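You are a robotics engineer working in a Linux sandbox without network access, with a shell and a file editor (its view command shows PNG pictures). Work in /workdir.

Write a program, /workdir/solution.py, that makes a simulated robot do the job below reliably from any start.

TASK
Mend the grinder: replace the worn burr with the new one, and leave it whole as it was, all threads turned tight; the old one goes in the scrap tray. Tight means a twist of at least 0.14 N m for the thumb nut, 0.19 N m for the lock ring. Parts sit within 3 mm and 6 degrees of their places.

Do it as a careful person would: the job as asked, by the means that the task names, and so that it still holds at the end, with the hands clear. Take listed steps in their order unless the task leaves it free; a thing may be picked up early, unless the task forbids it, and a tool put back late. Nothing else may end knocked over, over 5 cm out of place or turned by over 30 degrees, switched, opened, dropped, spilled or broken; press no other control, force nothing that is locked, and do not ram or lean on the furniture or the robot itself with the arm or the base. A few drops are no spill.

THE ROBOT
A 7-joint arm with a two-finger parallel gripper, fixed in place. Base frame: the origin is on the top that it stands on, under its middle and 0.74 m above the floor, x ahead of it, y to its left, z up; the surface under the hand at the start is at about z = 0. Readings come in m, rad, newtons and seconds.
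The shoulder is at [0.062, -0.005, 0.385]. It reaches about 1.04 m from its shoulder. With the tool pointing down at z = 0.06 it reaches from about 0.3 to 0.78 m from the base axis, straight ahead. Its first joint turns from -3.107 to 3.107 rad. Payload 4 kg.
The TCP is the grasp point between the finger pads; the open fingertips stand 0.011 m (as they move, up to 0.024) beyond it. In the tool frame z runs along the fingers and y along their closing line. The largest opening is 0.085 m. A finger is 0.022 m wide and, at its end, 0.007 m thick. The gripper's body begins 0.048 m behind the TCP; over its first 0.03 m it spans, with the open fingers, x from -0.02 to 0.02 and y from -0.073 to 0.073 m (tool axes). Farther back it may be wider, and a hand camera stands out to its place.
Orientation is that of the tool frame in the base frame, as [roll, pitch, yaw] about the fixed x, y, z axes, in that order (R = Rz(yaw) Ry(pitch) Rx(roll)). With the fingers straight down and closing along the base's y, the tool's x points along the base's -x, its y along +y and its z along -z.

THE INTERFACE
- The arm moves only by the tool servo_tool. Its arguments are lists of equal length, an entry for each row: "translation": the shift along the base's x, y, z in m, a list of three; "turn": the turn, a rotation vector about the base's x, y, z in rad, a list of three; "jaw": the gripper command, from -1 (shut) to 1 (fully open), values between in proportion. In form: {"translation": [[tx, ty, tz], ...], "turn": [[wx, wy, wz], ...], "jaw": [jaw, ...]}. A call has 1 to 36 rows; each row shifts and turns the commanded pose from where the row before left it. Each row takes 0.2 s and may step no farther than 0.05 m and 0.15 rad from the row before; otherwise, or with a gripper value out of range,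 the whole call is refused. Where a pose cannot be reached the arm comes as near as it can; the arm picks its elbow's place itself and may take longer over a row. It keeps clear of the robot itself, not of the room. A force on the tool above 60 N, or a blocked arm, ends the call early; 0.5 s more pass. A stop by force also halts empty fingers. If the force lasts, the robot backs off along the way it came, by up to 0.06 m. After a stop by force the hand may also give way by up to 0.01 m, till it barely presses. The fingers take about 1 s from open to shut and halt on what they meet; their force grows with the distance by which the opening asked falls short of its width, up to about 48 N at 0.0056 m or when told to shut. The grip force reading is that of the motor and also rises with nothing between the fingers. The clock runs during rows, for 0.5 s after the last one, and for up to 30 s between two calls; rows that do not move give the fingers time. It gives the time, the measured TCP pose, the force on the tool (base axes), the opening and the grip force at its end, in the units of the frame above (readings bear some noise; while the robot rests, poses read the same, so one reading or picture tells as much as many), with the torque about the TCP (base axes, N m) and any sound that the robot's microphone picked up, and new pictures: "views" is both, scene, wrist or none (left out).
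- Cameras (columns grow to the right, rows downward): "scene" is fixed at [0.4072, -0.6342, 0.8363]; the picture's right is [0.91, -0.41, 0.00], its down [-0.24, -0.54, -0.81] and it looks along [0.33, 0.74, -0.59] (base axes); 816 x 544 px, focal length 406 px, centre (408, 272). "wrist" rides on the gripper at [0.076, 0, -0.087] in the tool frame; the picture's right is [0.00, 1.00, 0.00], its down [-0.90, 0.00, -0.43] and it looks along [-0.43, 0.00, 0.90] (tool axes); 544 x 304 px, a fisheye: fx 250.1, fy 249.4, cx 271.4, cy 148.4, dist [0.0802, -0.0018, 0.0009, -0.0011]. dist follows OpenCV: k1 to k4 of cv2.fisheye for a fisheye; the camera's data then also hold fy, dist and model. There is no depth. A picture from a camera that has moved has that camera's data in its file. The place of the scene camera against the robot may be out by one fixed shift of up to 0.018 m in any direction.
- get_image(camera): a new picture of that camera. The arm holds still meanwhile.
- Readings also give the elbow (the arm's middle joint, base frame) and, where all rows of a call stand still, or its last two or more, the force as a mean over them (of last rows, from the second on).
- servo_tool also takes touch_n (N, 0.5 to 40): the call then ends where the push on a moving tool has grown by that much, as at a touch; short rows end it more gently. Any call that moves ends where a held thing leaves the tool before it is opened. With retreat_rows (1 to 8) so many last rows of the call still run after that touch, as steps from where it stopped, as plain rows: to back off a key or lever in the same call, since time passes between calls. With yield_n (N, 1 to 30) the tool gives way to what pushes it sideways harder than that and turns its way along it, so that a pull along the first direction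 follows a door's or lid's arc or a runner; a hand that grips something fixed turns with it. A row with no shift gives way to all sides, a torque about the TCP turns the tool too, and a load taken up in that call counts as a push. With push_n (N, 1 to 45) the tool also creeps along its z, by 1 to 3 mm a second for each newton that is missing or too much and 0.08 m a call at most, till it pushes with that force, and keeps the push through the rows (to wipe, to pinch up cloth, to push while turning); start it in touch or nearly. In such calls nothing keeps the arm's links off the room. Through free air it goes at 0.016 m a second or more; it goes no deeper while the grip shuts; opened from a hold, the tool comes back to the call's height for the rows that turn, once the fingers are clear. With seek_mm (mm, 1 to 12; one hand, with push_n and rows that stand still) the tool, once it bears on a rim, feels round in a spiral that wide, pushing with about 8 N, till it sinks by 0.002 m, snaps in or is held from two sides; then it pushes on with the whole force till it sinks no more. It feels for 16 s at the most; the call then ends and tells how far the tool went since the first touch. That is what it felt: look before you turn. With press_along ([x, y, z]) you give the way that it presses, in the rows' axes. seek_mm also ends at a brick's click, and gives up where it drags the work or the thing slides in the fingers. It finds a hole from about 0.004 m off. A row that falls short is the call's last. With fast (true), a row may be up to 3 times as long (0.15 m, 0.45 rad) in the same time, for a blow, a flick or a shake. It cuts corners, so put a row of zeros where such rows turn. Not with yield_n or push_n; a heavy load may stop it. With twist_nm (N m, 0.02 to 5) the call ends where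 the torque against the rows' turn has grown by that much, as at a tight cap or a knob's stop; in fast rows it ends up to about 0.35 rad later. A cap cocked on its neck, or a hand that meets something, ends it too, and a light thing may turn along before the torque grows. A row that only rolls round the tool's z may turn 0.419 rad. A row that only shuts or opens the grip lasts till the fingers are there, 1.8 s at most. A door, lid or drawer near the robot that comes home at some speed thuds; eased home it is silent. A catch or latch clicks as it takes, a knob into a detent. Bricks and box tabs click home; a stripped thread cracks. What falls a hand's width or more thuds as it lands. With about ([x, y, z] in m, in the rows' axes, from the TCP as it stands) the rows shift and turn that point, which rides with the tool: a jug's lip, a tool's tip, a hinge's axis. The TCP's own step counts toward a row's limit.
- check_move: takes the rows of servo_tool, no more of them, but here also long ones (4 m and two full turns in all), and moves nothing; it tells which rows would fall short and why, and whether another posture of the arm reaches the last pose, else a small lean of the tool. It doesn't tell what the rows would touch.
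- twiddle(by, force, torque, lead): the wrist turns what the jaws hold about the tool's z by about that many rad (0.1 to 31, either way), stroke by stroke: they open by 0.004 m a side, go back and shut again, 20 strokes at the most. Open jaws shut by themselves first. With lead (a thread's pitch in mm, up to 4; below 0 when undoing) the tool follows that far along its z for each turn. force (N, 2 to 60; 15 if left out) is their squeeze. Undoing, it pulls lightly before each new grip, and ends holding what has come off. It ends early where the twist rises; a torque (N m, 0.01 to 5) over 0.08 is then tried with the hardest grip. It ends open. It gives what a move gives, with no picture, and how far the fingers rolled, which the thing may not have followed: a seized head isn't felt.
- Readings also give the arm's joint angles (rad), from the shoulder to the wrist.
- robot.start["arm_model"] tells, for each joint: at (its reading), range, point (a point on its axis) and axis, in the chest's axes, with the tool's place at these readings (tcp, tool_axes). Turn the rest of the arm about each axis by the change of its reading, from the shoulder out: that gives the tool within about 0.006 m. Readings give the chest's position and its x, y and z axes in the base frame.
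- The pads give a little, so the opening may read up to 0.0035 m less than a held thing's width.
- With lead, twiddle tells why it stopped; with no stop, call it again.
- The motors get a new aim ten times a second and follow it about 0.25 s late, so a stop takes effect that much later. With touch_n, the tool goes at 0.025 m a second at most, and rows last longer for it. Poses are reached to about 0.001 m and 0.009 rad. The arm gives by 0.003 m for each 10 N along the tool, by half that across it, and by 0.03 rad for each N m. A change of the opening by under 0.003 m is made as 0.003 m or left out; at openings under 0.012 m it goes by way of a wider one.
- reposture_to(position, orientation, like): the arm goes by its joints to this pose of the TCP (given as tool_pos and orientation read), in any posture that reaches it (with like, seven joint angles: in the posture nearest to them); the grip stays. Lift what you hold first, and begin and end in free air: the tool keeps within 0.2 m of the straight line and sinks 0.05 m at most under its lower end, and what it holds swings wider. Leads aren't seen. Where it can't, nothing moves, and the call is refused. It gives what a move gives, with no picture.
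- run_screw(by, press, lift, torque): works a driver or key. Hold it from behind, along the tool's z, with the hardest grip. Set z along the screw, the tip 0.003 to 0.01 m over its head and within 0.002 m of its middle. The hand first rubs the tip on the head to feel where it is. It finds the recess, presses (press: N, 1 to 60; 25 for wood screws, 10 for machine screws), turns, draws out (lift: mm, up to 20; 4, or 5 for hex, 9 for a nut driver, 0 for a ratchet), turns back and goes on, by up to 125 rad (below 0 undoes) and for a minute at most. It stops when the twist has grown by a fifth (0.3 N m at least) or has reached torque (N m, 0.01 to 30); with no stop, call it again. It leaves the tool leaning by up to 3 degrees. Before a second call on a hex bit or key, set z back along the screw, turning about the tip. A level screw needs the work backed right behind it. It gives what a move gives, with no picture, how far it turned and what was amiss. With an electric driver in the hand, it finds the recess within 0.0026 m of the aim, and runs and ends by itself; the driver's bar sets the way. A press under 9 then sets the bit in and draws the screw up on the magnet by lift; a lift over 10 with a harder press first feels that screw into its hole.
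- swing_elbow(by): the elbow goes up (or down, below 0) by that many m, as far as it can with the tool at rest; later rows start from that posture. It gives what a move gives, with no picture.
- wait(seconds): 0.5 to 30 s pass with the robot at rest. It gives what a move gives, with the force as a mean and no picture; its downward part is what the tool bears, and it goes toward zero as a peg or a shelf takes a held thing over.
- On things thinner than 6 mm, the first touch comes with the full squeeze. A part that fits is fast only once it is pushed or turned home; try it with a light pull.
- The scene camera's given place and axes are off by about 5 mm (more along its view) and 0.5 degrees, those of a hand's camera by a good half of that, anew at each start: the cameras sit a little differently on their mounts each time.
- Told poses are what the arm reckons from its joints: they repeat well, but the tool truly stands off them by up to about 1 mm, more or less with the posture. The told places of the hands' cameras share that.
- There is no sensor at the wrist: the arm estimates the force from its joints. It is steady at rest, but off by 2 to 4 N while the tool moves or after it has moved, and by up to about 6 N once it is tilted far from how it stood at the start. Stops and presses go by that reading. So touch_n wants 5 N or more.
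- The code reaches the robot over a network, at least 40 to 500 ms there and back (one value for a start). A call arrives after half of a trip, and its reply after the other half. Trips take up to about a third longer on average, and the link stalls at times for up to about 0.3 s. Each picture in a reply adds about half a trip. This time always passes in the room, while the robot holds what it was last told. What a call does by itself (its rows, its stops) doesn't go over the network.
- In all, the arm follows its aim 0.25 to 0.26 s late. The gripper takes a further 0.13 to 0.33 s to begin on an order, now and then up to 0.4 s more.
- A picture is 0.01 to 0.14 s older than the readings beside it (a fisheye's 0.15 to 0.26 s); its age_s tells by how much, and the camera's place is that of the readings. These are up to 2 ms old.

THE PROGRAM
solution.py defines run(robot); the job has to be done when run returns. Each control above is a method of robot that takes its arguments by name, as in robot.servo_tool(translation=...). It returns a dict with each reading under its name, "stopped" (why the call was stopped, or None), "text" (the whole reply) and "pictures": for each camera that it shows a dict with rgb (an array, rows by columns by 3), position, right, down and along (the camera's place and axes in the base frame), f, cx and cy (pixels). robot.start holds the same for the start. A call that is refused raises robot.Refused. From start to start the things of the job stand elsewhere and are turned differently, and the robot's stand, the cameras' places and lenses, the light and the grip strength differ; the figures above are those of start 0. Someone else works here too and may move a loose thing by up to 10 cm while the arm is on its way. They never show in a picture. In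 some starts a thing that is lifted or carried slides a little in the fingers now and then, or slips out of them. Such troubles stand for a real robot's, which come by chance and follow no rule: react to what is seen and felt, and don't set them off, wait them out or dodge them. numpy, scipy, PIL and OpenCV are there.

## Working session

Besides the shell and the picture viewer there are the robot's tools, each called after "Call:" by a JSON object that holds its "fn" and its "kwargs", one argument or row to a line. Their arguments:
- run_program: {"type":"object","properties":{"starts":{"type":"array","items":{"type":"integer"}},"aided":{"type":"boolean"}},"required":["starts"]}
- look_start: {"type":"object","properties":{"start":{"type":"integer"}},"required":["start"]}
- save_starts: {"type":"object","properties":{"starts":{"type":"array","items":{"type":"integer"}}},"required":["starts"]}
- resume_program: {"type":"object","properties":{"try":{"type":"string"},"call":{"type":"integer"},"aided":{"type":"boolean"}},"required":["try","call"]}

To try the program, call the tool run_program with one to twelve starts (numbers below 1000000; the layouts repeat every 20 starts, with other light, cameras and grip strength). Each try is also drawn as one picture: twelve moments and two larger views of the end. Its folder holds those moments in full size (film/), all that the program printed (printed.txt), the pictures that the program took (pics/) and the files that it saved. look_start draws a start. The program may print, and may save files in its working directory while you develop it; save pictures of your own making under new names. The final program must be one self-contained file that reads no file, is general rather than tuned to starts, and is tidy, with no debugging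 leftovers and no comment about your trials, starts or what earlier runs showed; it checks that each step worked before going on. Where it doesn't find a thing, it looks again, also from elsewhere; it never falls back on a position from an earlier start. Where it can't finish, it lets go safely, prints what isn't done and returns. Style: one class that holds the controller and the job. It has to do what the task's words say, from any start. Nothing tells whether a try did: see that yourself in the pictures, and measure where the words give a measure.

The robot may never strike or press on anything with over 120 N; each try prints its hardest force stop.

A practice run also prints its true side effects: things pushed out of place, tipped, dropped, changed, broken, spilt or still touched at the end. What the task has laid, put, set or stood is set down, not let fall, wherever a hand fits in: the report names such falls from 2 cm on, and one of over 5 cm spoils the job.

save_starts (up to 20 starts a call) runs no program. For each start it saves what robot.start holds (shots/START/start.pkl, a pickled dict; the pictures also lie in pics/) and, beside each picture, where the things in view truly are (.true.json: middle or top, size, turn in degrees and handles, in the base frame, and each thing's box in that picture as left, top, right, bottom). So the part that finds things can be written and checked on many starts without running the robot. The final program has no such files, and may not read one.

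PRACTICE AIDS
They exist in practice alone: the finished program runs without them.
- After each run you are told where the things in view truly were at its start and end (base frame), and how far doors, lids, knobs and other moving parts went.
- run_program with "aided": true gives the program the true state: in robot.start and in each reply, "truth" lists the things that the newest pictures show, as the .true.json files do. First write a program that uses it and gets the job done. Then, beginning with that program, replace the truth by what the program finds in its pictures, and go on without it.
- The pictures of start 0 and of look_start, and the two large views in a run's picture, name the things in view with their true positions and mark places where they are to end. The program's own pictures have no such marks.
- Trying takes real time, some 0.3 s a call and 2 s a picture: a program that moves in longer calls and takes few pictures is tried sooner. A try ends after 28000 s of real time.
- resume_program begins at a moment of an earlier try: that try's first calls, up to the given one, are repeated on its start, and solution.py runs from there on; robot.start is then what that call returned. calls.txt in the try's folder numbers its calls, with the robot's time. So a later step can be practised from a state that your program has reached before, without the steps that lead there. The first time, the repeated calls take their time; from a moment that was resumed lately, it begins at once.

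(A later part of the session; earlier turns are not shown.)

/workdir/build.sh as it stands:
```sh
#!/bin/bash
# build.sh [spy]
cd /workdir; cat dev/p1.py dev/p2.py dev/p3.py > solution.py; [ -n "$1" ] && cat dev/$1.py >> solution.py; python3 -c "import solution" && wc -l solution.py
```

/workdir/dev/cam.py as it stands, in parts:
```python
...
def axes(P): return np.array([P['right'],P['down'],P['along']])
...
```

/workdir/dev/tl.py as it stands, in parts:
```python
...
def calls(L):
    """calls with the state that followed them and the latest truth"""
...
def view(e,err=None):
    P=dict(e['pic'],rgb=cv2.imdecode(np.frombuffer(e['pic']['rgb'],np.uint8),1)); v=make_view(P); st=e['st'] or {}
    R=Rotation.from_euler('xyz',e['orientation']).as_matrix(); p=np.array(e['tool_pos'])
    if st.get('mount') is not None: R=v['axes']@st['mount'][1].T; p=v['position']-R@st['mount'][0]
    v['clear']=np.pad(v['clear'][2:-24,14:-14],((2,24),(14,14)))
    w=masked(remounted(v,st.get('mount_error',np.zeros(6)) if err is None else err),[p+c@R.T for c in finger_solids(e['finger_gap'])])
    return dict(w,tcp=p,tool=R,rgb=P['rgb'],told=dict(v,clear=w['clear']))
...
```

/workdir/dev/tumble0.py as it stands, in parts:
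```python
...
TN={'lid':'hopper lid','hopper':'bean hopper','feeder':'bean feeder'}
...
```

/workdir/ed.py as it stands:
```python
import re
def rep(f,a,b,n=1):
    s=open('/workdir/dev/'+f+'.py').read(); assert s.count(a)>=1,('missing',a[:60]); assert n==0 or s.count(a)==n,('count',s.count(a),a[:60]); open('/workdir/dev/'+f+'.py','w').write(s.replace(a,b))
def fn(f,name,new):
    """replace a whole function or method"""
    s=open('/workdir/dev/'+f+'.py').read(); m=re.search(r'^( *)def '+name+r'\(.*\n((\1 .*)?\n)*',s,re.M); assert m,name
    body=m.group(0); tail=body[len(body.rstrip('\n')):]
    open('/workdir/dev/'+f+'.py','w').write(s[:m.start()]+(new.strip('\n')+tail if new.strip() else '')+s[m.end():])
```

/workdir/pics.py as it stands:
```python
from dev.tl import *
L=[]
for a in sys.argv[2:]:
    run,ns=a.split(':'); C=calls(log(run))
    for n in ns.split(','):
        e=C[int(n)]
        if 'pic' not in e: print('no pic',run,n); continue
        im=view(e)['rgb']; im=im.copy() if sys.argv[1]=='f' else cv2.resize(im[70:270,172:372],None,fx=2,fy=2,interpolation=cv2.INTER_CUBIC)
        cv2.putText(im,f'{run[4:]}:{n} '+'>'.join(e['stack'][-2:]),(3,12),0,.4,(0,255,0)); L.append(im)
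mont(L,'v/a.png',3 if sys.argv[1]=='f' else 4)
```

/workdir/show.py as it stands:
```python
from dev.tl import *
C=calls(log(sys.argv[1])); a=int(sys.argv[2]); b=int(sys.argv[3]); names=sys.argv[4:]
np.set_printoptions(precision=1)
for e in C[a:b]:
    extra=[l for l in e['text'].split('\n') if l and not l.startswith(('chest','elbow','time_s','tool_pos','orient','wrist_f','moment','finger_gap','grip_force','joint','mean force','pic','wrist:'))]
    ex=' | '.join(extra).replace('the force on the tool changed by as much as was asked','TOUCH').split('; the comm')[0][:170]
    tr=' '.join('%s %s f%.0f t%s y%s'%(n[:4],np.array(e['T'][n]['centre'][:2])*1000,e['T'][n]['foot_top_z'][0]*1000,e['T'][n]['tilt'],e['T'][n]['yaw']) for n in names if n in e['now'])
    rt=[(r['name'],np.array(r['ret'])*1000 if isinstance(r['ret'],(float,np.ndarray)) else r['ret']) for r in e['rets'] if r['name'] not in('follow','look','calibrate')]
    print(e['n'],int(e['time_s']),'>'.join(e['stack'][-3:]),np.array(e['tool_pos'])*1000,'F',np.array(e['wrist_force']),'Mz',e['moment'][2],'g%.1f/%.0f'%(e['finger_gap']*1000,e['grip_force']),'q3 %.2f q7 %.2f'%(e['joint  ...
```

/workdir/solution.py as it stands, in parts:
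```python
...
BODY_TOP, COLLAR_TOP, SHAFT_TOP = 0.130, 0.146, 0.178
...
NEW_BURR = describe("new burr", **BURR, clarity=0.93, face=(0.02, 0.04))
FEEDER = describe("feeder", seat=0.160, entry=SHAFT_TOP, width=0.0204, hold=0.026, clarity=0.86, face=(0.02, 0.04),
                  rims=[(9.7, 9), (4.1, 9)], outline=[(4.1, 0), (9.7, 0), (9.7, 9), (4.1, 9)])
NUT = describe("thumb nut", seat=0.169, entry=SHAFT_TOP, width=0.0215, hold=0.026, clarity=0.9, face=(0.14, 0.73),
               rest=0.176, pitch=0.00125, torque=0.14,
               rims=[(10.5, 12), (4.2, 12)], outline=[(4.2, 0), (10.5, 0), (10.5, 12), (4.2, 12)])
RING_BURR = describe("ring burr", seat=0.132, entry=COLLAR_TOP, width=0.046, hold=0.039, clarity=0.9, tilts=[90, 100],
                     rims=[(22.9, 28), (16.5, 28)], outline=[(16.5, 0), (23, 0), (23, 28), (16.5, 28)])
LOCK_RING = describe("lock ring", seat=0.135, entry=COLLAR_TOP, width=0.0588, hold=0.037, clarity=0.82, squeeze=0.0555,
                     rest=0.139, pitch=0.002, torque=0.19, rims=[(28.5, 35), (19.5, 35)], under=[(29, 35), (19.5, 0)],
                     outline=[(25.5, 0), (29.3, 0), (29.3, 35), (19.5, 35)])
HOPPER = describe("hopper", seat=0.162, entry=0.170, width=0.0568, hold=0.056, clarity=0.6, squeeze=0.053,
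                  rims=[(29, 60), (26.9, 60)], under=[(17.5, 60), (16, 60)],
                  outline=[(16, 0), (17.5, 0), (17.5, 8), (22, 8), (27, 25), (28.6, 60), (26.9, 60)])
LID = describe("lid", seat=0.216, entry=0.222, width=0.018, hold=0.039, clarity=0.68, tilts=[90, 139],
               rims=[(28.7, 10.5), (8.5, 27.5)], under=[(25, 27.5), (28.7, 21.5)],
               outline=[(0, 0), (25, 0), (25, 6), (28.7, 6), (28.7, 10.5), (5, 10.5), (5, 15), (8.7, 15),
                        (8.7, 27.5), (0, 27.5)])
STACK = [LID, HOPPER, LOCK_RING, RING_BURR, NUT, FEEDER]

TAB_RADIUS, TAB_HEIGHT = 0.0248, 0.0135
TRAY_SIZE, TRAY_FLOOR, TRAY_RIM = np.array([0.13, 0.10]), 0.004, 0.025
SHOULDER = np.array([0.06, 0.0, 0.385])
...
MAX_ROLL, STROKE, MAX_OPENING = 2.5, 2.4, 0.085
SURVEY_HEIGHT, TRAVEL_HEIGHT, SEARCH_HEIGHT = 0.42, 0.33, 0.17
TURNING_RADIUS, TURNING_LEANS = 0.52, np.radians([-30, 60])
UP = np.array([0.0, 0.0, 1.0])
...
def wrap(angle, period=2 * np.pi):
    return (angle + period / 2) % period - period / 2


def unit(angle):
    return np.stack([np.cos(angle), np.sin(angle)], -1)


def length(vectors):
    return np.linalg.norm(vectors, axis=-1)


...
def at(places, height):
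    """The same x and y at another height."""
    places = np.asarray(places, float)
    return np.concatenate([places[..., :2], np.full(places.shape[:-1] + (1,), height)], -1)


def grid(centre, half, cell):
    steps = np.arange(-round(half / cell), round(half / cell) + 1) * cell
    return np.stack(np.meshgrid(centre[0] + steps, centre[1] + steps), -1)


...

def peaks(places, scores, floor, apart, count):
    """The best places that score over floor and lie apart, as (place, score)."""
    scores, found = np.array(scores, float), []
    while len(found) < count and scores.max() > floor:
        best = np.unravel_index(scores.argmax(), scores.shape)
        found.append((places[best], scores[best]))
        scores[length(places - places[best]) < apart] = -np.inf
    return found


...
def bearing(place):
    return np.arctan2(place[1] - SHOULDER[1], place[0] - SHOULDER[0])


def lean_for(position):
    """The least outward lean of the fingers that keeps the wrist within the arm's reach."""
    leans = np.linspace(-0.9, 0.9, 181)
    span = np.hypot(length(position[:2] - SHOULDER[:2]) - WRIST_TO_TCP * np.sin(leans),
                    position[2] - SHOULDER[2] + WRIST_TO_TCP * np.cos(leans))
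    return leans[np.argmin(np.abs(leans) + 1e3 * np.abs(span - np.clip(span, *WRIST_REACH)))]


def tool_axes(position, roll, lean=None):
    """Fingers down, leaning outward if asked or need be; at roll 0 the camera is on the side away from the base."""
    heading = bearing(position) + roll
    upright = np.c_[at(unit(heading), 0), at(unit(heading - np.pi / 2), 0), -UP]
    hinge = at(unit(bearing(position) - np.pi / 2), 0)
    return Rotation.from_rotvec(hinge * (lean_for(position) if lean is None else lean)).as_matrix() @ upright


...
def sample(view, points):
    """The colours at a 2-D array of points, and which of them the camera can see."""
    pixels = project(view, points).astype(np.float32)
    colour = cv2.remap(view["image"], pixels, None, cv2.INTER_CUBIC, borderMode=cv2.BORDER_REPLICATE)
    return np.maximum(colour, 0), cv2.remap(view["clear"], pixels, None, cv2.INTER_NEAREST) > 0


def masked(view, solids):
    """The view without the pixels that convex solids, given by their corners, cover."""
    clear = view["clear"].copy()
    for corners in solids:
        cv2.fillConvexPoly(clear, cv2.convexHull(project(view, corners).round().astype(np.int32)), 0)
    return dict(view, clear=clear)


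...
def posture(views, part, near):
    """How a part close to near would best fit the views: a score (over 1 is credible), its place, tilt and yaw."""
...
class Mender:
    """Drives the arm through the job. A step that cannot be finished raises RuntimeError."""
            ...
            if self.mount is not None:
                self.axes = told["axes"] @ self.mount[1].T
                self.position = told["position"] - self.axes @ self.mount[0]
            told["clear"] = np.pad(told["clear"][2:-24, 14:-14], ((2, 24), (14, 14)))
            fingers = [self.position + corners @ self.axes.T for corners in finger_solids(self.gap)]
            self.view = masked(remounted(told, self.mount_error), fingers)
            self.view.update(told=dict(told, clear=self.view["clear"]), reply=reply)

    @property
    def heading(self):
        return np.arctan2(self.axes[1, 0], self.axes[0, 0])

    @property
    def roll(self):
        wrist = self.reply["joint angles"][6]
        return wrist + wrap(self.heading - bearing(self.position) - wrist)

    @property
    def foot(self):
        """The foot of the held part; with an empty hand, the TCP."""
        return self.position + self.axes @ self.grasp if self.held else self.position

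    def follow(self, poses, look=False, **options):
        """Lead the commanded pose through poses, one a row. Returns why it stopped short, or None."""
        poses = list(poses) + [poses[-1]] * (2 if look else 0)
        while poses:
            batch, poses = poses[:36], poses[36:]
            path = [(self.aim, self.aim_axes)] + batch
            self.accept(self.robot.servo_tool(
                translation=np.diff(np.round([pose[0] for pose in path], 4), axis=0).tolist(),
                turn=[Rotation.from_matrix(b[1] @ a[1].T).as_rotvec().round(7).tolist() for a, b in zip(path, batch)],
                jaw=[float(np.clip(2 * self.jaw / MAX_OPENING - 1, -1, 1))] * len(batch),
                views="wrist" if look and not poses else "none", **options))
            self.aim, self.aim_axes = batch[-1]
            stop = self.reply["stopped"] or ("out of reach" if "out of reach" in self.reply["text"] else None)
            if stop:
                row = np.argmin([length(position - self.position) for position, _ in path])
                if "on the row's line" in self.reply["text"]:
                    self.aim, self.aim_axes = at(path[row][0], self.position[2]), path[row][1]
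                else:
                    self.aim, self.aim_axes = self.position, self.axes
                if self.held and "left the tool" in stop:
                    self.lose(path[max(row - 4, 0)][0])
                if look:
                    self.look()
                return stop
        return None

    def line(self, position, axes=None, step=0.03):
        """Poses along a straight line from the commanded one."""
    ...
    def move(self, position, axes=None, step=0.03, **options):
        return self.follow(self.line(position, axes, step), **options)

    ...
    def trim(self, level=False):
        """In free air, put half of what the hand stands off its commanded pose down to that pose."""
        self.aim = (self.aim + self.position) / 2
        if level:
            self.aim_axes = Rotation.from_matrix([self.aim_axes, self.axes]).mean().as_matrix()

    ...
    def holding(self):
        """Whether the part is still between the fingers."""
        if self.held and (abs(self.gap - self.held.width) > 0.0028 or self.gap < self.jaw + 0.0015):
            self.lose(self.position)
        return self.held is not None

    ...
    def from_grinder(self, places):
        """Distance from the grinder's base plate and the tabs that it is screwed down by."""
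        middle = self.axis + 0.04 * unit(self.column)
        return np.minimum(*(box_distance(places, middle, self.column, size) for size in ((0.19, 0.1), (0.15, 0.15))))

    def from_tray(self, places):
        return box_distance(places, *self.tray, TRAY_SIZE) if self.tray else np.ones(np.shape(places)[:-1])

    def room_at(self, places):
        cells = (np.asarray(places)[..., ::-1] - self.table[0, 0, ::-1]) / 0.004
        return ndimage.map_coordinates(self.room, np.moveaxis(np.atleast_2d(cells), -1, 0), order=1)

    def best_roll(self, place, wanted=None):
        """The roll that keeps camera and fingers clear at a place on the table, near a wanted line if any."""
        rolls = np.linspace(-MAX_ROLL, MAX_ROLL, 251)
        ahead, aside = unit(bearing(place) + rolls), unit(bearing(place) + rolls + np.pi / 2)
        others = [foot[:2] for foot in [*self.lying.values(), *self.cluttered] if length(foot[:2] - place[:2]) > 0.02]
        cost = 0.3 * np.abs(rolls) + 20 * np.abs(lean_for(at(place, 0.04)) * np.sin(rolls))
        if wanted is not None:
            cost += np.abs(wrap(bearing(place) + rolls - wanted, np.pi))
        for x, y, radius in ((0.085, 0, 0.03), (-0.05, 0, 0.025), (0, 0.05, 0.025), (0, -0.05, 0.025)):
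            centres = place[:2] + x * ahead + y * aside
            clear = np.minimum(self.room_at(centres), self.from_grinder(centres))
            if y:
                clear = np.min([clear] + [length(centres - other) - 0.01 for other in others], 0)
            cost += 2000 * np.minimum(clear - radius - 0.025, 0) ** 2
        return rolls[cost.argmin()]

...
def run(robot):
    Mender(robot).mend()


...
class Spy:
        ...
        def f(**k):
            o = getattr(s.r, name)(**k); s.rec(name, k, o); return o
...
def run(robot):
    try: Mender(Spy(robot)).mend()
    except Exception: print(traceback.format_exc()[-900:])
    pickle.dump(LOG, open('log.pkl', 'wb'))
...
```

```bash
cd /workdir && cat > rec.py <<'E'
"""rec.py RUN [a b]: the recovery steps"""
from dev.tl import *
np.set_printoptions(precision=0)
C=calls(log(sys.argv[1])); a,b=(map(int,sys.argv[2:4]) if len(sys.argv)>2 else (15,9999))
for e in C[a:b]:
    if e['stopped'] and 'as much as was asked' not in e['stopped'] and 'twist' not in e['stopped'] or 'out of reach' in e['text']: print(e['n'],'!!',(e['stopped'] or 'reach')[8:60],'>'.join(e['stack'][-3:]),np.array(e['tool_pos'])*1000)
    for r in e['rets']:
        if r['name'] in ('search','seize','stand_up','clear_lane') or r['name'] in('pick','fit','glance') and (r['ret'] is None or r['ret'] is False):
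            nm=r['args'][0]; t=e['T'].get(TN.get(nm,nm)); x=r['ret']
            if r['name']=='search': x=(x[0]*1000).round().tolist(),round(np.degrees(x[1])),x[2] and round(np.degrees(x[2]))
            if r['name']=='clear_lane': x=x*1000
            print(e['n'],r['name'],nm,x,'| true',t and np.array(t['centre'])*1000,t and t['tilt'],e['finger_gap'] if r['name']=='seize' else '')
E
for s in 61 64 68 71; do python3 - $s <<'E'
from dev.tl import *
C=calls(log('024_start'+sys.argv[1]))
for e in C[-2:]: print(e['n'],e['stack'][-4:],e['tool_pos'],e['orientation'],e['args']['turn'][0],len(e['args']['turn']))
E
done; python3 rec.py 024_start61; echo; python3 rec.py 024_start68
```

```text
642 ['pick', 'find', 'search', 'views_round'] [0.914, 0.0961, 0.3298] [-3.137, -0.628, 0.105] [0.135954, 0.015303, -0.1876419] 9
643 ['pick', 'find', 'search', 'views_round'] [0.9143, 0.0958, 0.3295] [-2.58, 0.298, -1.892] [0.135954, 0.015303, -0.1876419] 11
560 ['pick', 'find', 'search', 'views_round'] [0.8102, -0.3511, 0.1702] [-2.771, 0.206, -2.489] [0.0857597, -0.0401456, -0.2120395] 11
561 ['find', 'search', 'travel', 'rise'] [0.8099, -0.351, 0.3298] [-2.665, 0.235, -2.431] [-0.010441, -0.0153525, 0.005731] 6
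297 ['pick', 'find', 'search', 'views_round'] [0.908, 0.2545, 0.3299] [-3.134, -0.715, 0.286] [0.1466467, 0.0440639, -0.174586] 9
298 ['pick', 'find', 'search', 'views_round'] [0.9077, 0.2549, 0.3293] [-2.489, 0.333, -1.684] [0.1466467, 0.0440639, -0.174586] 11
578 ['pick', 'find', 'search', 'views_round'] [0.8832, 0.2905, 0.3301] [-3.138, -0.677, 0.33] [0.1376698, 0.04867, -0.1805697] 9
579 ['pick', 'find', 'search', 'views_round'] [0.8838, 0.2904, 0.3299] [-2.531, 0.321, -1.653] [0.1376698, 0.04867, -0.1805697] 11
39 search lid ([624.0, -27.0], 0, None) | true [625. -28.  14.] 0 
43 pick lid False | true [670. -58.  14.] 0 
57 search lid ([669.0, -58.0], 0, None) | true [670. -58.  14.] 0 
98 search hopper ([521.0, -20.0], 180, None) | true [644. -40. 146.] 79 
112 search lid ([467.0, 6.0], 0, None) | true [467.   6.  14.] 0 
126 clear_lane hopper [578. -45.] | true [644. -40. 146.] 79 
133 seize hopper True | true [520. -20.  70.] 180 0.0578
144 seize hopper True | true [579. -45.  70.] 180 0.0578
152 seize hopper True | true [578. -46.  69.] 90 0.0571
158 stand_up hopper True | true [578. -45.  30.] 0 
172 search hopper ([578.0, -46.0], 0, None) | true [578. -45.  30.] 0 
286 search lock ring ([505.0, -97.0], 90, 340) | true [506. -98.  30.] 90 
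299 search hopper ([469.0, 7.0], 0, None) | true [467.   7.  30.] 0 
313 clear_lane lock ring [578. -45.] | true [506. -98.  30.] 90 
320 seize lock ring True | true [506. -98.  70.] 90 0.0591
331 seize lock ring True | true [580. -46.  70.] 90 0.0587
337 stand_up lock ring True | true [578. -45.  18.] 0 
351 search lock ring ([578.0, -44.0], 0, None) | true [578. -45.  18.] 0 
420 search ring burr ([494.0, 95.0], 90, 70) | true [495.  95.  23.] 90 
434 search lock ring ([468.0, 6.0], 0, None) | true [468.   6.  18.] 0 
448 clear_lane ring burr [578. -45.] | true [495.  95.  23.] 90 
453 seize ring burr False | true [495.  95.  23.] 90 0.0766
453 stand_up ring burr False | true [495.  95.  23.] 90 
467 search ring burr ([494.0, 96.0], 90, 70) | true [495.  95.  23.] 90 
467 clear_lane ring burr [578. -45.] | true [495.  95.  23.] 90 
472 seize ring burr False | true [495.  95.  23.] 90 0.0766
472 stand_up ring burr False | true [495.  95.  23.] 90 

39 search lid ([652.0, -70.0], 0, None) | true [652. -71.  14.] 0 
80 search hopper ([566.0, -49.0], 180, None) | true [567. -49.  30.] 180 
94 search lid ([510.0, -43.0], 0, None) | true [509. -44.  14.] 0 
108 clear_lane hopper [572. -90.] | true [567. -49.  30.] 180 
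115 seize hopper True | true [566. -50.  70.] 180 0.0575
126 seize hopper True | true [573. -91.  71.] 180 0.0575
134 seize hopper True | true [571. -91.  69.] 90 0.0567
140 stand_up hopper True | true [571. -91.  30.] 0 
154 search hopper ([572.0, -91.0], 0, None) | true [571. -91.  30.] 0 
163 !! in row 4: the held thing left the tool; the commande deliver>park>travel [520. -51. 330.]
236 search hopper ([715.0, 256.0], 90, 160) | true [376. 203.  29.] 90 
236 clear_lane hopper [572. -90.] | true [376. 203.  29.] 90 
243 seize hopper False | true [376. 203.  29.] 90 0.0848
243 stand_up hopper False | true [376. 203.  29.] 90 
257 search hopper ([715.0, 280.0], 90, 250) | true [376. 203.  29.] 90 
257 clear_lane hopper [572. -90.] | true [376. 203.  29.] 90 
264 seize hopper False | true [376. 203.  29.] 90 0.0848
264 stand_up hopper False | true [376. 203.  29.] 90 
278 search hopper ([778.0, 255.0], 90, 250) | true [376. 203.  29.] 90 
278 clear_lane hopper [572. -90.] | true [376. 203.  29.] 90 
285 seize hopper False | true [376. 203.  29.] 90 0.0848
285 stand_up hopper False | true [376. 203.  29.] 90 
```

```bash
cd /workdir; for s in 64 65 71 74; do echo == $s; python3 rec.py 024_start$s 255 2000 | grep -v clear_lane | cut -c1-130; done
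```

```text
== 64
277 search ring burr ([500.0, -433.0], 0, None) | true [ 500. -434.   14.] 0 
417 search thumb nut ([660.0, -327.0], 90, 40) | true [ 429. -337.    6.] 0 
431 search lid ([386.0, -239.0], 0, None) | true [ 386. -240.   14.] 0 
459 search hopper ([490.0, -304.0], 0, None) | true [ 490. -304.   30.] 0 
480 seize thumb nut False | true [ 429. -337.    6.] 0 0.0512
480 stand_up thumb nut False | true [ 429. -337.    6.] 0 
494 search thumb nut ([704.0, -266.0], 90, 140) | true [ 429. -337.    6.] 0 
499 seize thumb nut False | true [ 429. -337.    6.] 0 0.0512
499 stand_up thumb nut False | true [ 429. -337.    6.] 0 
513 search thumb nut ([666.0, -329.0], 90, 40) | true [ 429. -337.    6.] 0 
520 seize thumb nut False | true [ 429. -337.    6.] 0 0.0512
520 stand_up thumb nut False | true [ 429. -337.    6.] 0 
548 search thumb nut ([810.0, -351.0], 90, 150) | true [ 429. -337.    6.] 0 
553 seize thumb nut False | true [ 429. -337.    6.] 0 0.0512
553 stand_up thumb nut False | true [ 429. -337.    6.] 0 
== 65
260 !! in row 5: the held thing left the tool; the commande deliver>travel>rise [ 169. -391.  331.]
403 search thumb nut ([157.0, -459.0], 90, 170) | true [ -20. -672.    6.] 180 
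417 search lock ring ([-49.0, -316.0], 0, None) | true [ -50. -315.   18.] 0 
445 search ring burr ([-58.0, -504.0], 0, None) | true [ -58. -503.   14.] 0 
463 !! in row 14: the force on the tool passed its limit at find>stand_up>seize [ 156. -458.  149.]
463 seize thumb nut False | true [ -20. -672.    6.] 180 0.066
463 stand_up thumb nut False | true [ -20. -672.    6.] 180 
491 search thumb nut ([291.0, -439.0], 90, 100) | true [ -20. -672.    6.] 180 
495 !! in row 14: the force on the tool passed its limit at find>stand_up>seize [ 286. -434.  144.]
495 seize thumb nut False | true [ -20. -672.    6.] 180 0.0527
495 stand_up thumb nut False | true [ -20. -672.    6.] 180 
509 search thumb nut ([293.0, -343.0], 90, 80) | true [ -20. -672.    6.] 180 
514 seize thumb nut False | true [ -20. -672.    6.] 180 0.0537
514 stand_up thumb nut False | true [ -20. -672.    6.] 180 
571 search thumb nut ([157.0, -458.0], 90, 170) | true [ -20. -672.    6.] 180 
575 !! in row 14: the force on the tool passed its limit at find>stand_up>seize [ 157. -455.  149.]
575 seize thumb nut False | true [ -20. -672.    6.] 180 0.0568
575 stand_up thumb nut False | true [ -20. -672.    6.] 180 
617 search thumb nut ([128.0, -345.0], 90, 270) | true [ -20. -672.    6.] 180 
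622 !! in row 10: the force on the tool passed its limit at find>stand_up>seize [ 128. -344.  161.]
622 seize thumb nut False | true [ -20. -672.    6.] 180 0.0513
622 stand_up thumb nut False | true [ -20. -672.    6.] 180 
686 search thumb nut ([109.0, -420.0], 90, np.float64(0.0)) | true [ -20. -672.    6.] 180 
691 seize thumb nut False | true [ -20. -672.    6.] 180 0.0513
691 stand_up thumb nut False | true [ -20. -672.    6.] 180 
825 search thumb nut ([-87.0, -525.0], 90, 10) | true [ -20. -672.    6.] 180 
832 seize thumb nut False | true [ -20. -672.    6.] 180 0.0513
832 stand_up thumb nut False | true [ -20. -672.    6.] 180 
877 search thumb nut ([-20.0, -673.0], 0, None) | true [ -20. -672.    6.] 180 
925 search feeder ([160.0, -458.0], 90, 170) | true [ -40. -706.    5.] 180 
939 search thumb nut ([-58.0, -503.0], 0, None) | true [ -58. -502.    6.] 180 
957 !! in row 14: the force on the tool passed its limit at find>stand_up>seize [ 159. -454.  151.]
957 seize feeder False | true [ -40. -706.    5.] 180 0.0517
957 stand_up feeder False | true [ -40. -706.    5.] 180 
985 search feeder ([302.0, -378.0], 90, np.float64(0.0)) | true [ -40. -706.    5.] 180 
989 !! in row 14: the force on the tool passed its limit at find>stand_up>seize [ 302. -382.  124.]
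989 seize feeder False | true [ -40. -706.    5.] 180 0.0687
989 stand_up feeder False | true [ -40. -706.    5.] 180 
1015 search feeder ([280.0, -325.0], 90, np.float64(0.0)) | true [ -40. -706.    5.] 180 
1020 seize feeder False | true [ -40. -706.    5.] 180 0.0527
1020 stand_up feeder False | true [ -40. -706.    5.] 180 
1063 search feeder ([120.0, -349.0], 90, 170) | true [ -40. -706.    5.] 180 
1068 !! in row 13: the force on the tool passed its limit at find>stand_up>seize [ 124. -352.  143.]
1068 seize feeder False | true [ -40. -706.    5.] 180 0.0507
1068 stand_up feeder False | true [ -40. -706.    5.] 180 
1106 search feeder ([172.0, -342.0], 90, 90) | true [ -40. -706.    5.] 180 
1110 !! in row 14: the force on the tool passed its limit at find>stand_up>seize [ 176. -344.  124.]
1110 seize feeder False | true [ -40. -706.    5.] 180 0.0687
1110 stand_up feeder False | true [ -40. -706.    5.] 180 
1124 search feeder ([149.0, -461.0], 90, 80) | true [ -40. -706.    5.] 180 
1128 !! in row 14: the force on the tool passed its limit at find>stand_up>seize [ 146. -462.  145.]
1128 seize feeder False | true [ -40. -706.    5.] 180 0.0496
1128 stand_up feeder False | true [ -40. -706.    5.] 180 
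1156 search feeder ([280.0, -457.0], 90, np.float64(0.0)) | true [ -40. -706.    5.] 180 
1160 !! in row 14: the force on the tool passed its limit at find>stand_up>seize [ 281. -458.  150.]
1160 seize feeder False | true [ -40. -706.    5.] 180 0.0636
1160 stand_up feeder False | true [ -40. -706.    5.] 180 
1174 search feeder ([329.0, -546.0], 90, 140) | true [ -40. -706.    5.] 180 
1179 seize feeder False | true [ -40. -706.    5.] 180 0.0493
1179 stand_up feeder False | true [ -40. -706.    5.] 180 
== 71
307 search ring burr ([574.0, 245.0], 100, 80) | true [ 786. -107.   26.] 103 
321 search lock ring ([473.0, 27.0], 0, None) | true [474.  26.  18.] 0 
342 seize ring burr False | true [ 786. -107.   26.] 103 0.076
342 stand_up ring burr False | true [ 786. -107.   26.] 103 
356 search ring burr ([535.0, 343.0], 100, 90) | true [ 786. -107.   26.] 103 
363 seize ring burr False | true [ 786. -107.   26.] 103 0.076
363 stand_up ring burr False | true [ 786. -107.   26.] 103 
424 search ring burr ([463.0, 291.0], 100, np.float64(0.0)) | true [ 786. -107.   26.] 103 
429 seize ring burr False | true [ 786. -107.   26.] 103 0.078
429 stand_up ring burr False | true [ 786. -107.   26.] 103 
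== 74
259 stand_up lock ring True | true [ 566. -118.   18.] 0 
264 !!  find>search>views_round [ 566. -117.  170.]
271 !!  find>search>views_round [ 564. -119.  169.]
273 search lock ring ([565.0, -117.0], 0, None) | true [ 566. -118.   18.] 0 
305 !!  find>search>views_round [ 595. -166.  170.]
312 !!  find>search>views_round [ 675. -175.  169.]
314 search ring burr ([675.0, -172.0], 0, None) | true [ 674. -174.   14.] 0 
318 pick ring burr False | true [ 719. -151.   14.] 0 
323 !!  find>search>views_round [ 675. -174.  170.]
329 !!  find>search>views_round [ 719. -152.  330.]
331 search ring burr ([721.0, -148.0], 0, None) | true [ 719. -151.   14.] 0 
332 !!  find>glance>travel [ 720. -149.  330.]
```

```bash
cd /workdir && python3 - <<'E'
from dev.tl import *
C=calls(log('024_start61'))
for e in C[450:455]: print(e['n'],e['stack'][-2:],e['tool_pos'],e['orientation'],e['wrist_force'],e['moment'])
C=calls(log('024_start74'))
for e in C[90:275]:
    if e['stack'][-1] in('travel','stand_up') and e['n']%2 or e['n']>255: print(e['n'],e['stack'][-2:],e['tool_pos'],e['joint angles'],e['elbow'][2])
print(C[264]['text'][:400])
E
python3 pics.py f 024_start61:416,417,419 024_start65:399,400,403 2>&1 | head -3; python3 show.py 024_start61 414 421 'ring burr' | cut -c1-120 | head -12
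```

```text
450 ['stand_up', 'travel'] [0.4936, 0.0954, 0.3299] [-3.138, 0.0, 0.215] [0.8, 1.3, 0.0] [-0.27, 0.14, 0.09]
451 ['stand_up', 'travel'] [0.4933, 0.0951, 0.2429] [-3.14, 0.0, 0.215] [0.5, 0.6, 0.9] [-0.13, 0.2, 0.2]
452 ['stand_up', 'seize'] [0.4939, 0.0951, 0.1098] [-3.14, 0.0, 0.215] [1.0, 0.5, 0.2] [-0.11, 0.25, 0.13]
453 ['stand_up', 'seize'] [0.4955, 0.0951, 0.1025] [-3.131, 0.0, 0.213] [0.4, 1.9, 2.6] [-0.19, 0.15, 0.07]
454 ['travel', 'rise'] [0.4936, 0.095, 0.3299] [-3.141, -0.003, 0.215] [-0.4, 2.3, -2.2] [-0.51, 0.05, 0.06]
95 ['search', 'travel'] [0.4493, 0.4022, 0.1698] [0.367, 1.025, -0.894, 1.374, -2.314, -1.136, 2.574] 0.6078
101 ['search', 'travel'] [0.417, 0.3361, 0.33] [0.115, 1.126, -1.723, 1.428, -2.004, -1.772, 2.281] 0.572
109 ['stand_up', 'travel'] [0.4163, 0.3365, 0.3302] [0.115, 1.119, -1.717, 1.431, -2.007, -1.766, 2.274] 0.574
117 ['stand_up', 'travel'] [0.5672, -0.1174, 0.1194] [-0.845, 1.41, -1.454, 1.557, -1.733, -1.459, 2.22] 0.4581
139 ['find', 'stand_up'] [0.5668, -0.1177, 0.1703] [-0.824, 1.161, -1.257, 1.527, -2.018, -1.299, 2.335] 0.558
141 ['search', 'travel'] [0.5679, -0.1187, 0.3299] [-0.815, 0.953, -1.382, 1.309, -2.217, -1.574, 2.478] 0.633
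149 ['search', 'travel'] [0.5669, -0.117, 0.1696] [-0.841, 1.328, -1.496, 1.524, -1.819, -1.517, 2.246] 0.4922
155 ['glance', 'travel'] [0.5672, -0.1184, 0.3301] [-0.815, 1.134, -1.686, 1.312, -1.972, -1.784, 2.347] 0.5681
169 ['over_grinder', 'travel'] [0.4467, 0.1347, 0.3298] [-0.49, 0.859, -1.567, 1.714, -2.276, -1.47, 1.089] 0.6651
209 ['deliver', 'travel'] [0.5957, -0.1652, 0.1694] [-0.857, 1.375, -1.527, 1.365, -1.775, -1.567, 2.327] 0.4731
215 ['search', 'travel'] [0.5959, -0.1658, 0.1695] [-0.855, 1.342, -1.475, 1.36, -1.819, -1.529, 2.349] 0.4859
221 ['search', 'travel'] [0.4977, -0.1465, 0.3302] [-1.018, 1.1, -1.742, 1.539, -2.042, -1.74, 2.225] 0.5819
229 ['stand_up', 'travel'] [0.4953, -0.147, 0.3294] [-1.021, 1.105, -1.751, 1.545, -2.04, -1.745, 2.217] 0.5801
237 ['stand_up', 'travel'] [0.567, -0.1177, 0.1196] [-0.845, 1.426, -1.477, 1.553, -1.716, -1.484, 2.222] 0.452
256 ['release', 'set_jaw'] [0.5546, -0.1154, 0.0258] [-1.0, 1.81, -0.791, 2.281, 0.188, -1.536, 1.162] 0.2899
257 ['release', 'shift'] [0.5554, -0.1154, 0.0559] [-0.988, 1.747, -0.838, 2.339, 0.117, -1.56, 1.162] 0.316
258 ['find', 'stand_up'] [0.5671, -0.1175, 0.1205] [-0.977, 1.6, -0.991, 2.405, -0.077, -1.543, 1.18] 0.3781
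259 ['find', 'stand_up'] [0.5671, -0.1182, 0.1699] [-0.831, 1.18, -1.286, 1.532, -1.984, -1.319, 2.325] 0.5511
260 ['travel', 'rise'] [0.5672, -0.1181, 0.3305] [-0.827, 0.976, -1.435, 1.321, -2.176, -1.593, 2.457] 0.626
261 ['search', 'travel'] [0.5671, -0.1181, 0.3298] [-0.826, 0.977, -1.433, 1.321, -2.176, -1.593, 2.457] 0.625
262 ['search', 'travel'] [0.5669, -0.1172, 0.1697] [-0.829, 1.187, -1.292, 1.527, -1.986, -1.328, 2.328] 0.548
263 ['search', 'views_round'] [0.5668, -0.1175, 0.1698] [-0.831, 1.185, -1.293, 1.529, -1.984, -1.326, 2.327] 0.5491
264 ['search', 'views_round'] [0.5656, -0.1172, 0.1697] [-0.792, 1.634, -1.927, 1.539, -1.491, -1.925, 3.06] 0.3652
265 ['views_round', 'look'] [0.5655, -0.1172, 0.1696] [-0.792, 1.634, -1.925, 1.539, -1.491, -1.923, 3.06] 0.3652
266 ['search', 'views_round'] [0.5661, -0.118, 0.1703] [-0.85, 1.372, -1.562, 1.536, -1.768, -1.569, 0.14] 0.4739
267 ['travel', 'rise'] [0.5668, -0.1175, 0.3304] [-0.822, 1.108, -1.649, 1.319, -2.005, -1.749, 0.269] 0.5781
268 ['search', 'travel'] [0.5651, -0.1181, 0.3295] [-0.822, 1.121, -1.665, 1.321, -1.993, -1.765, 2.356] 0.5731
269 ['search', 'travel'] [0.5652, -0.1183, 0.1696] [-0.852, 1.346, -1.524, 1.532, -1.799, -1.536, 2.243] 0.485
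270 ['search', 'views_round'] [0.5652, -0.1182, 0.1701] [-0.852, 1.346, -1.524, 1.534, -1.799, -1.536, 2.243] 0.485
271 ['search', 'views_round'] [0.5638, -0.1188, 0.1687] [-0.826, 1.559, -1.815, 1.541, -1.576, -1.817, 3.056] 0.396
272 ['views_round', 'look'] [0.5639, -0.119, 0.169] [-0.826, 1.559, -1.815, 1.541, -1.576, -1.817, 3.054] 0.396
273 ['search', 'views_round'] [0.5656, -0.1184, 0.171] [-0.85, 1.431, -1.646, 1.543, -1.703, -1.646, 0.124] 0.4501
274 ['travel', 'rise'] [0.5655, -0.1176, 0.3306] [-0.826, 1.121, -1.672, 1.33, -1.988, -1.759, 0.258] 0.5741
time_s: 745.4
tool_pos: [0.5656, -0.1172, 0.1697]
orientation: [3.139, 0.0, 0.639]
wrist_force: [0.8, -2.0, -0.3]
moment: [0.19, 0.1, 0.02]
finger_gap: 0.0851
grip_force: 0.1
joint angles: [-0.792, 1.634, -1.927, 1.539, -1.491, -1.925, 3.06]
elbow: [0.345, -0.309, 0.3652]
out of reach, approached as far as the arm can: row 4 (row 4: joint 7 at its end (1 is at the shoulder); short by 0.001 m and 0
no pic 024_start61 416
no pic 024_start61 419
no pic 024_start65 399
414 1297 search>travel>rise [553.8  73.7 328.7] F [-0.1  2.8 -0.6] Mz -0.03 g85.1/0 q3 1.12 q7 -1.57 ring [495.  95.] f-
415 1303 find>search>travel [494.1  94.  330.7] F [ 2.4  1.9 -1.7] Mz -0.03 g85.1/0 q3 0.60 q7 0.25 ring [495.  95.] f-6
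416 1304 find>search>travel [494.   94.1 243.5] F [-0.7  1.4 -1.9] Mz 0.13 g85.1/0 q3 0.57 q7 0.33 ring [495.  95.] f-6 
417 1306 find>search>views_round [494.2  94.2 243.9] F [-0.9  1.3 -1.9] Mz 0.14 g85.1/0 q3 0.57 q7 0.33 ring [495.  95.]
418 1309 find>search>views_round [494.5  94.7 244.3] F [-1.1 -0.1  0.5] Mz 0.12 g85.1/0 q3 -0.01 q7 2.09 ring [495.  95.
419 1312 find>search>views_round [494.4  94.3 243.8] F [-2.8 -0.4  0. ] Mz 0.05 g85.1/0 q3 0.55 q7 0.33 ring [495.  95.]
420 1315 find>search>views_round [494.6  94.2 243.3] F [-1.7  1.9  0.7] Mz 0.1 g85.1/0 q3 1.12 q7 -1.41 ring [495.  95.]
```

```bash
cd /workdir
cat > e6.py <<'E'
from ed import *
rep('p1','''def peaks(''','''def box_corners(centre, yaw, size, height):
    corners = centre + (grid((0, 0), 0.5, 0.5).reshape(-1, 2) * size) @ [unit(yaw), unit(yaw + np.pi / 2)]
    return np.vstack([at(corners, 0), at(corners, height)])


def part_corners(part, foot):
    circle = (part.radius + 0.005) * unit(np.linspace(0, 2 * np.pi, 13))
    return foot + np.vstack([at(circle, 0), at(circle, part.height)])


def peaks(''')
rep('p1','''STACK = [LID, HOPPER, LOCK_RING, RING_BURR, NUT, FEEDER]
''','''STACK = [LID, HOPPER, LOCK_RING, RING_BURR, NUT, FEEDER]
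''')
rep('p1','''TURNING_RADIUS,''','''HAND_CORNERS = [(-0.02, 0.073, 0.07), (0.02, 0.073, 0.07), (0.1, 0.03, 0.085), (-0.045, 0.01, 0.1)]  # ahead, aside, up
TURNING_RADIUS,''')
rep('p2','return np.arctan2(self.axes[1, 0], self.axes[0, 0])','return np.arctan2(self.axes[1, 0] + self.axes[0, 1], self.axes[0, 0] - self.axes[1, 1])')
rep('p2','''    def follow(self''','''    @property
    def cruise(self):
        """The height to travel at: a held part goes just clear of the grinder, so that it cannot fall far."""
        return max(self.held.entry, SHAFT_TOP) + self.held.hold + 0.038 if self.held else TRAVEL_HEIGHT

    def follow(self''')
fn('p2','rise','''
    def rise(self, height):
        above = at(self.aim, height)
        return self.move(above, tool_axes(above, self.roll)) if self.aim[2] < height - 0.005 else None
''')
fn('p2','travel','''
    def sweep(self, position, roll):
        """Poses that lead round the base from the commanded one."""
        ends = [np.array([bearing(p), length(p[:2] - SHOULDER[:2]), p[2], r])
                for p, r in ((self.aim, self.roll), (position, roll))]
        change = ends[1] - ends[0]
        turn = abs(change[0] + change[3]) + 2 * abs(lean_for(position) - lean_for(self.aim))
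        rows = np.linspace(*ends, int(max(length(change[:3] * [0.8, 1, 1]) / 0.03, turn / 0.12)) + 2)[1:]
        points = [at(SHOULDER[:2] + radius * unit(angle), height) for angle, radius, height, _ in rows]
        poses = [(point, tool_axes(point, row[3])) for point, row in zip(points, rows)]
        return self.line(*poses[0], step=0.045) + poses[1:]

    def travel(self, position, roll, look=False):
        """Go up, round the base to above position and down to it. False if a held part was lost."""
        laden, height = self.holding(), max(position[2], self.cruise)
        if laden and self.room_at([point[:2] for point, _ in self.sweep(position, roll)]).min() < 0.06:
            height = TRAVEL_HEIGHT
        stop = self.rise(height)
        if not stop:
            self.trim(level=True)
            stop = self.follow(self.sweep(at(position, height), roll), look=look and position[2] == height)
        if not stop and position[2] < height:
            stop = self.move(position, tool_axes(position, roll), look=look)
        if laden and not self.holding():
            return False
        if stop:
            raise RuntimeError(f"the arm was stopped on its way ({stop})")
        return True
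''')
fn('p2','best_roll','''
    def solids(self, part):
        """Corners of the grinder, the tray and the loose parts other than this one."""
        boxes = [((0.2, 0.11), 0.025), ((0.16, 0.16), 0.005), ((0.185, 0.095), BODY_TOP + 0.005)]
        solids = [box_corners(self.axis + 0.04 * unit(self.column), self.column, *box) for box in boxes]
        solids += [box_corners(*self.tray, TRAY_SIZE + 0.015, TRAY_RIM)] if self.tray else []
        return solids + [part_corners(other, self.lying.get(other.name, at(self.axis, other.seat)))
                         for other in STACK + [NEW_BURR] if other is not part]

    def shying(self, place, rolls):
        """For each roll, the turn that leans the hand clear of the grinder's body while it grips at a place."""
        away = place[:2] - self.axis
        away = away - np.clip(away @ unit(self.column), 0, 0.095) * unit(self.column)
        ahead, aside = (unit(bearing(place) + rolls + angle) @ away / length(away) for angle in (0, np.pi / 2))
        leans = np.max([(0.052 - length(away) - x * ahead + y * np.abs(aside)) / z for x, y, z in HAND_CORNERS], 0)
        return np.multiply.outer(np.maximum(leans, 0), np.cross(UP, at(away, 0)) / length(away))

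    def best_roll(self, place, wanted=None, insist=1.0):
        """The roll that keeps camera and fingers clear at a place on the table, near a wanted line if any."""
        rolls = np.linspace(-MAX_ROLL, MAX_ROLL, 251)
        ahead, aside = unit(bearing(place) + rolls), unit(bearing(place) + rolls + np.pi / 2)
        others = [foot[:2] for foot in [*self.lying.values(), *self.cluttered] if length(foot[:2] - place[:2]) > 0.02]
        cost = 0.3 * np.abs(rolls) + 20 * np.abs(lean_for(at(place, 0.04)) * np.sin(rolls))
        cost += 30 * length(self.shying(place, rolls))
        if wanted is not None:
            cost += insist * np.abs(wrap(bearing(place) + rolls - wanted, np.pi))
        for x, y, radius in ((0.085, 0, 0.03), (-0.05, 0, 0.025), (0, 0.05, 0.025), (0, -0.05, 0.025)):
            centres = place[:2] + x * ahead + y * aside
            clear = np.minimum(self.room_at(centres), np.maximum(self.from_grinder(centres), 0))
            if y:
                clear = np.min([clear] + [length(centres - other) - 0.01 for other in others], 0)
            cost += 2000 * np.minimum(clear - radius - 0.025, 0) ** 2
        return rolls[cost.argmin()]

    def grip_axes(self, position, roll):
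        """The tool's axes for a grip near the table."""
        turn = self.shying(position, roll)
        return Rotation.from_rotvec(turn / max(length(turn) / 0.55, 1)).as_matrix() @ tool_axes(position, roll)
''')
E
python3 e6.py; ./build.sh; cat > t9.py <<'E'
from dev.tl import *
import solution as S
from multiprocessing import Pool
cv2.setNumThreads(1)
P={p.name:p for p in S.STACK+[S.NEW_BURR,S.WORN_BURR]}
def one(run):
    C=calls(log(run)); sv=next(x for e in C for x in e['rets'] if x['name']=='survey'); out=[]; seen_at=set()
    E=[e for e in C if 'pic' in e and e['stack'][-2:]==['search','views_round']]
    for k in range(0,len(E)-2,3):
        e=E[k]; r=next((r for f in C[e['n']:] for r in f['rets'] if r['name']=='search'),None) or next(r for f in C[e['n']::-1] for r in f['rets'] if r['name']=='stand_up')
        p=P[r['args'][0]]; m=S.Mender.__new__(S.Mender); vars(m).update(e['st']); m.lying=e['rets'][0]['lying']; m.room=sv['room']; m.table=grid(sv['state']['axis'],.52,.004)
        pos=np.array(e['tool_pos']); key=(p.name,*(pos[:2]/.05).round())
        if key in seen_at or length(pos[:2]-SHOULDER[:2])>.75: continue
        seen_at.add(key)
        vs=[masked(view(f),m.solids(p)) for f in E[k:k+3]]; t=E[k+2]['T'][TN.get(p.name,p.name)]; c=np.array(t['centre'][:2]); F=[]
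        for tile in grid(pos,.08,.04).reshape(-1,2):
            clear=[v for v in vs if sample(v,at(grid(tile,.02,.01),p.radius))[1].mean()>.5]
            if len(clear)>1: F.append((*posture(clear,p,tile),len(clear)))
        F=[f for f in F if m.room_at(f[1])[0]>0]
        for kind,G in (('TRUE',[f for f in F if length(f[1]-c)<.008]),('false',[f for f in F if length(f[1]-c)>.05])):
            if G:
                b=max(G,key=lambda f:f[0])
                if kind=='TRUE' or b[0]>.9: out.append(f"{run[4:]} {e['n']} {p.name:10s} z{pos[2]:.2f} {kind} {b[0]:.2f} {b[1]} {np.degrees(b[2]):.0f}/{t['tilt']} nv{b[4]} g{m.from_grinder(b[1]):.2f} t{m.from_tray(b[1]):.2f} r{m.room_at(b[1])[0]:.2f}")
    return out
O=sum(Pool(2).map(one,sys.argv[1:],1),[])
print('\n'.join(sorted(O,key=lambda s:'TRUE' in s)))
E
time python3 t9.py 024_start65 024_start61 024_start64 024_start68 024_start71
```

```text
1239 solution.py
Still running in the background as job /tmp/bash_jobs.1000/dc97d285463c (pid 6753).
```

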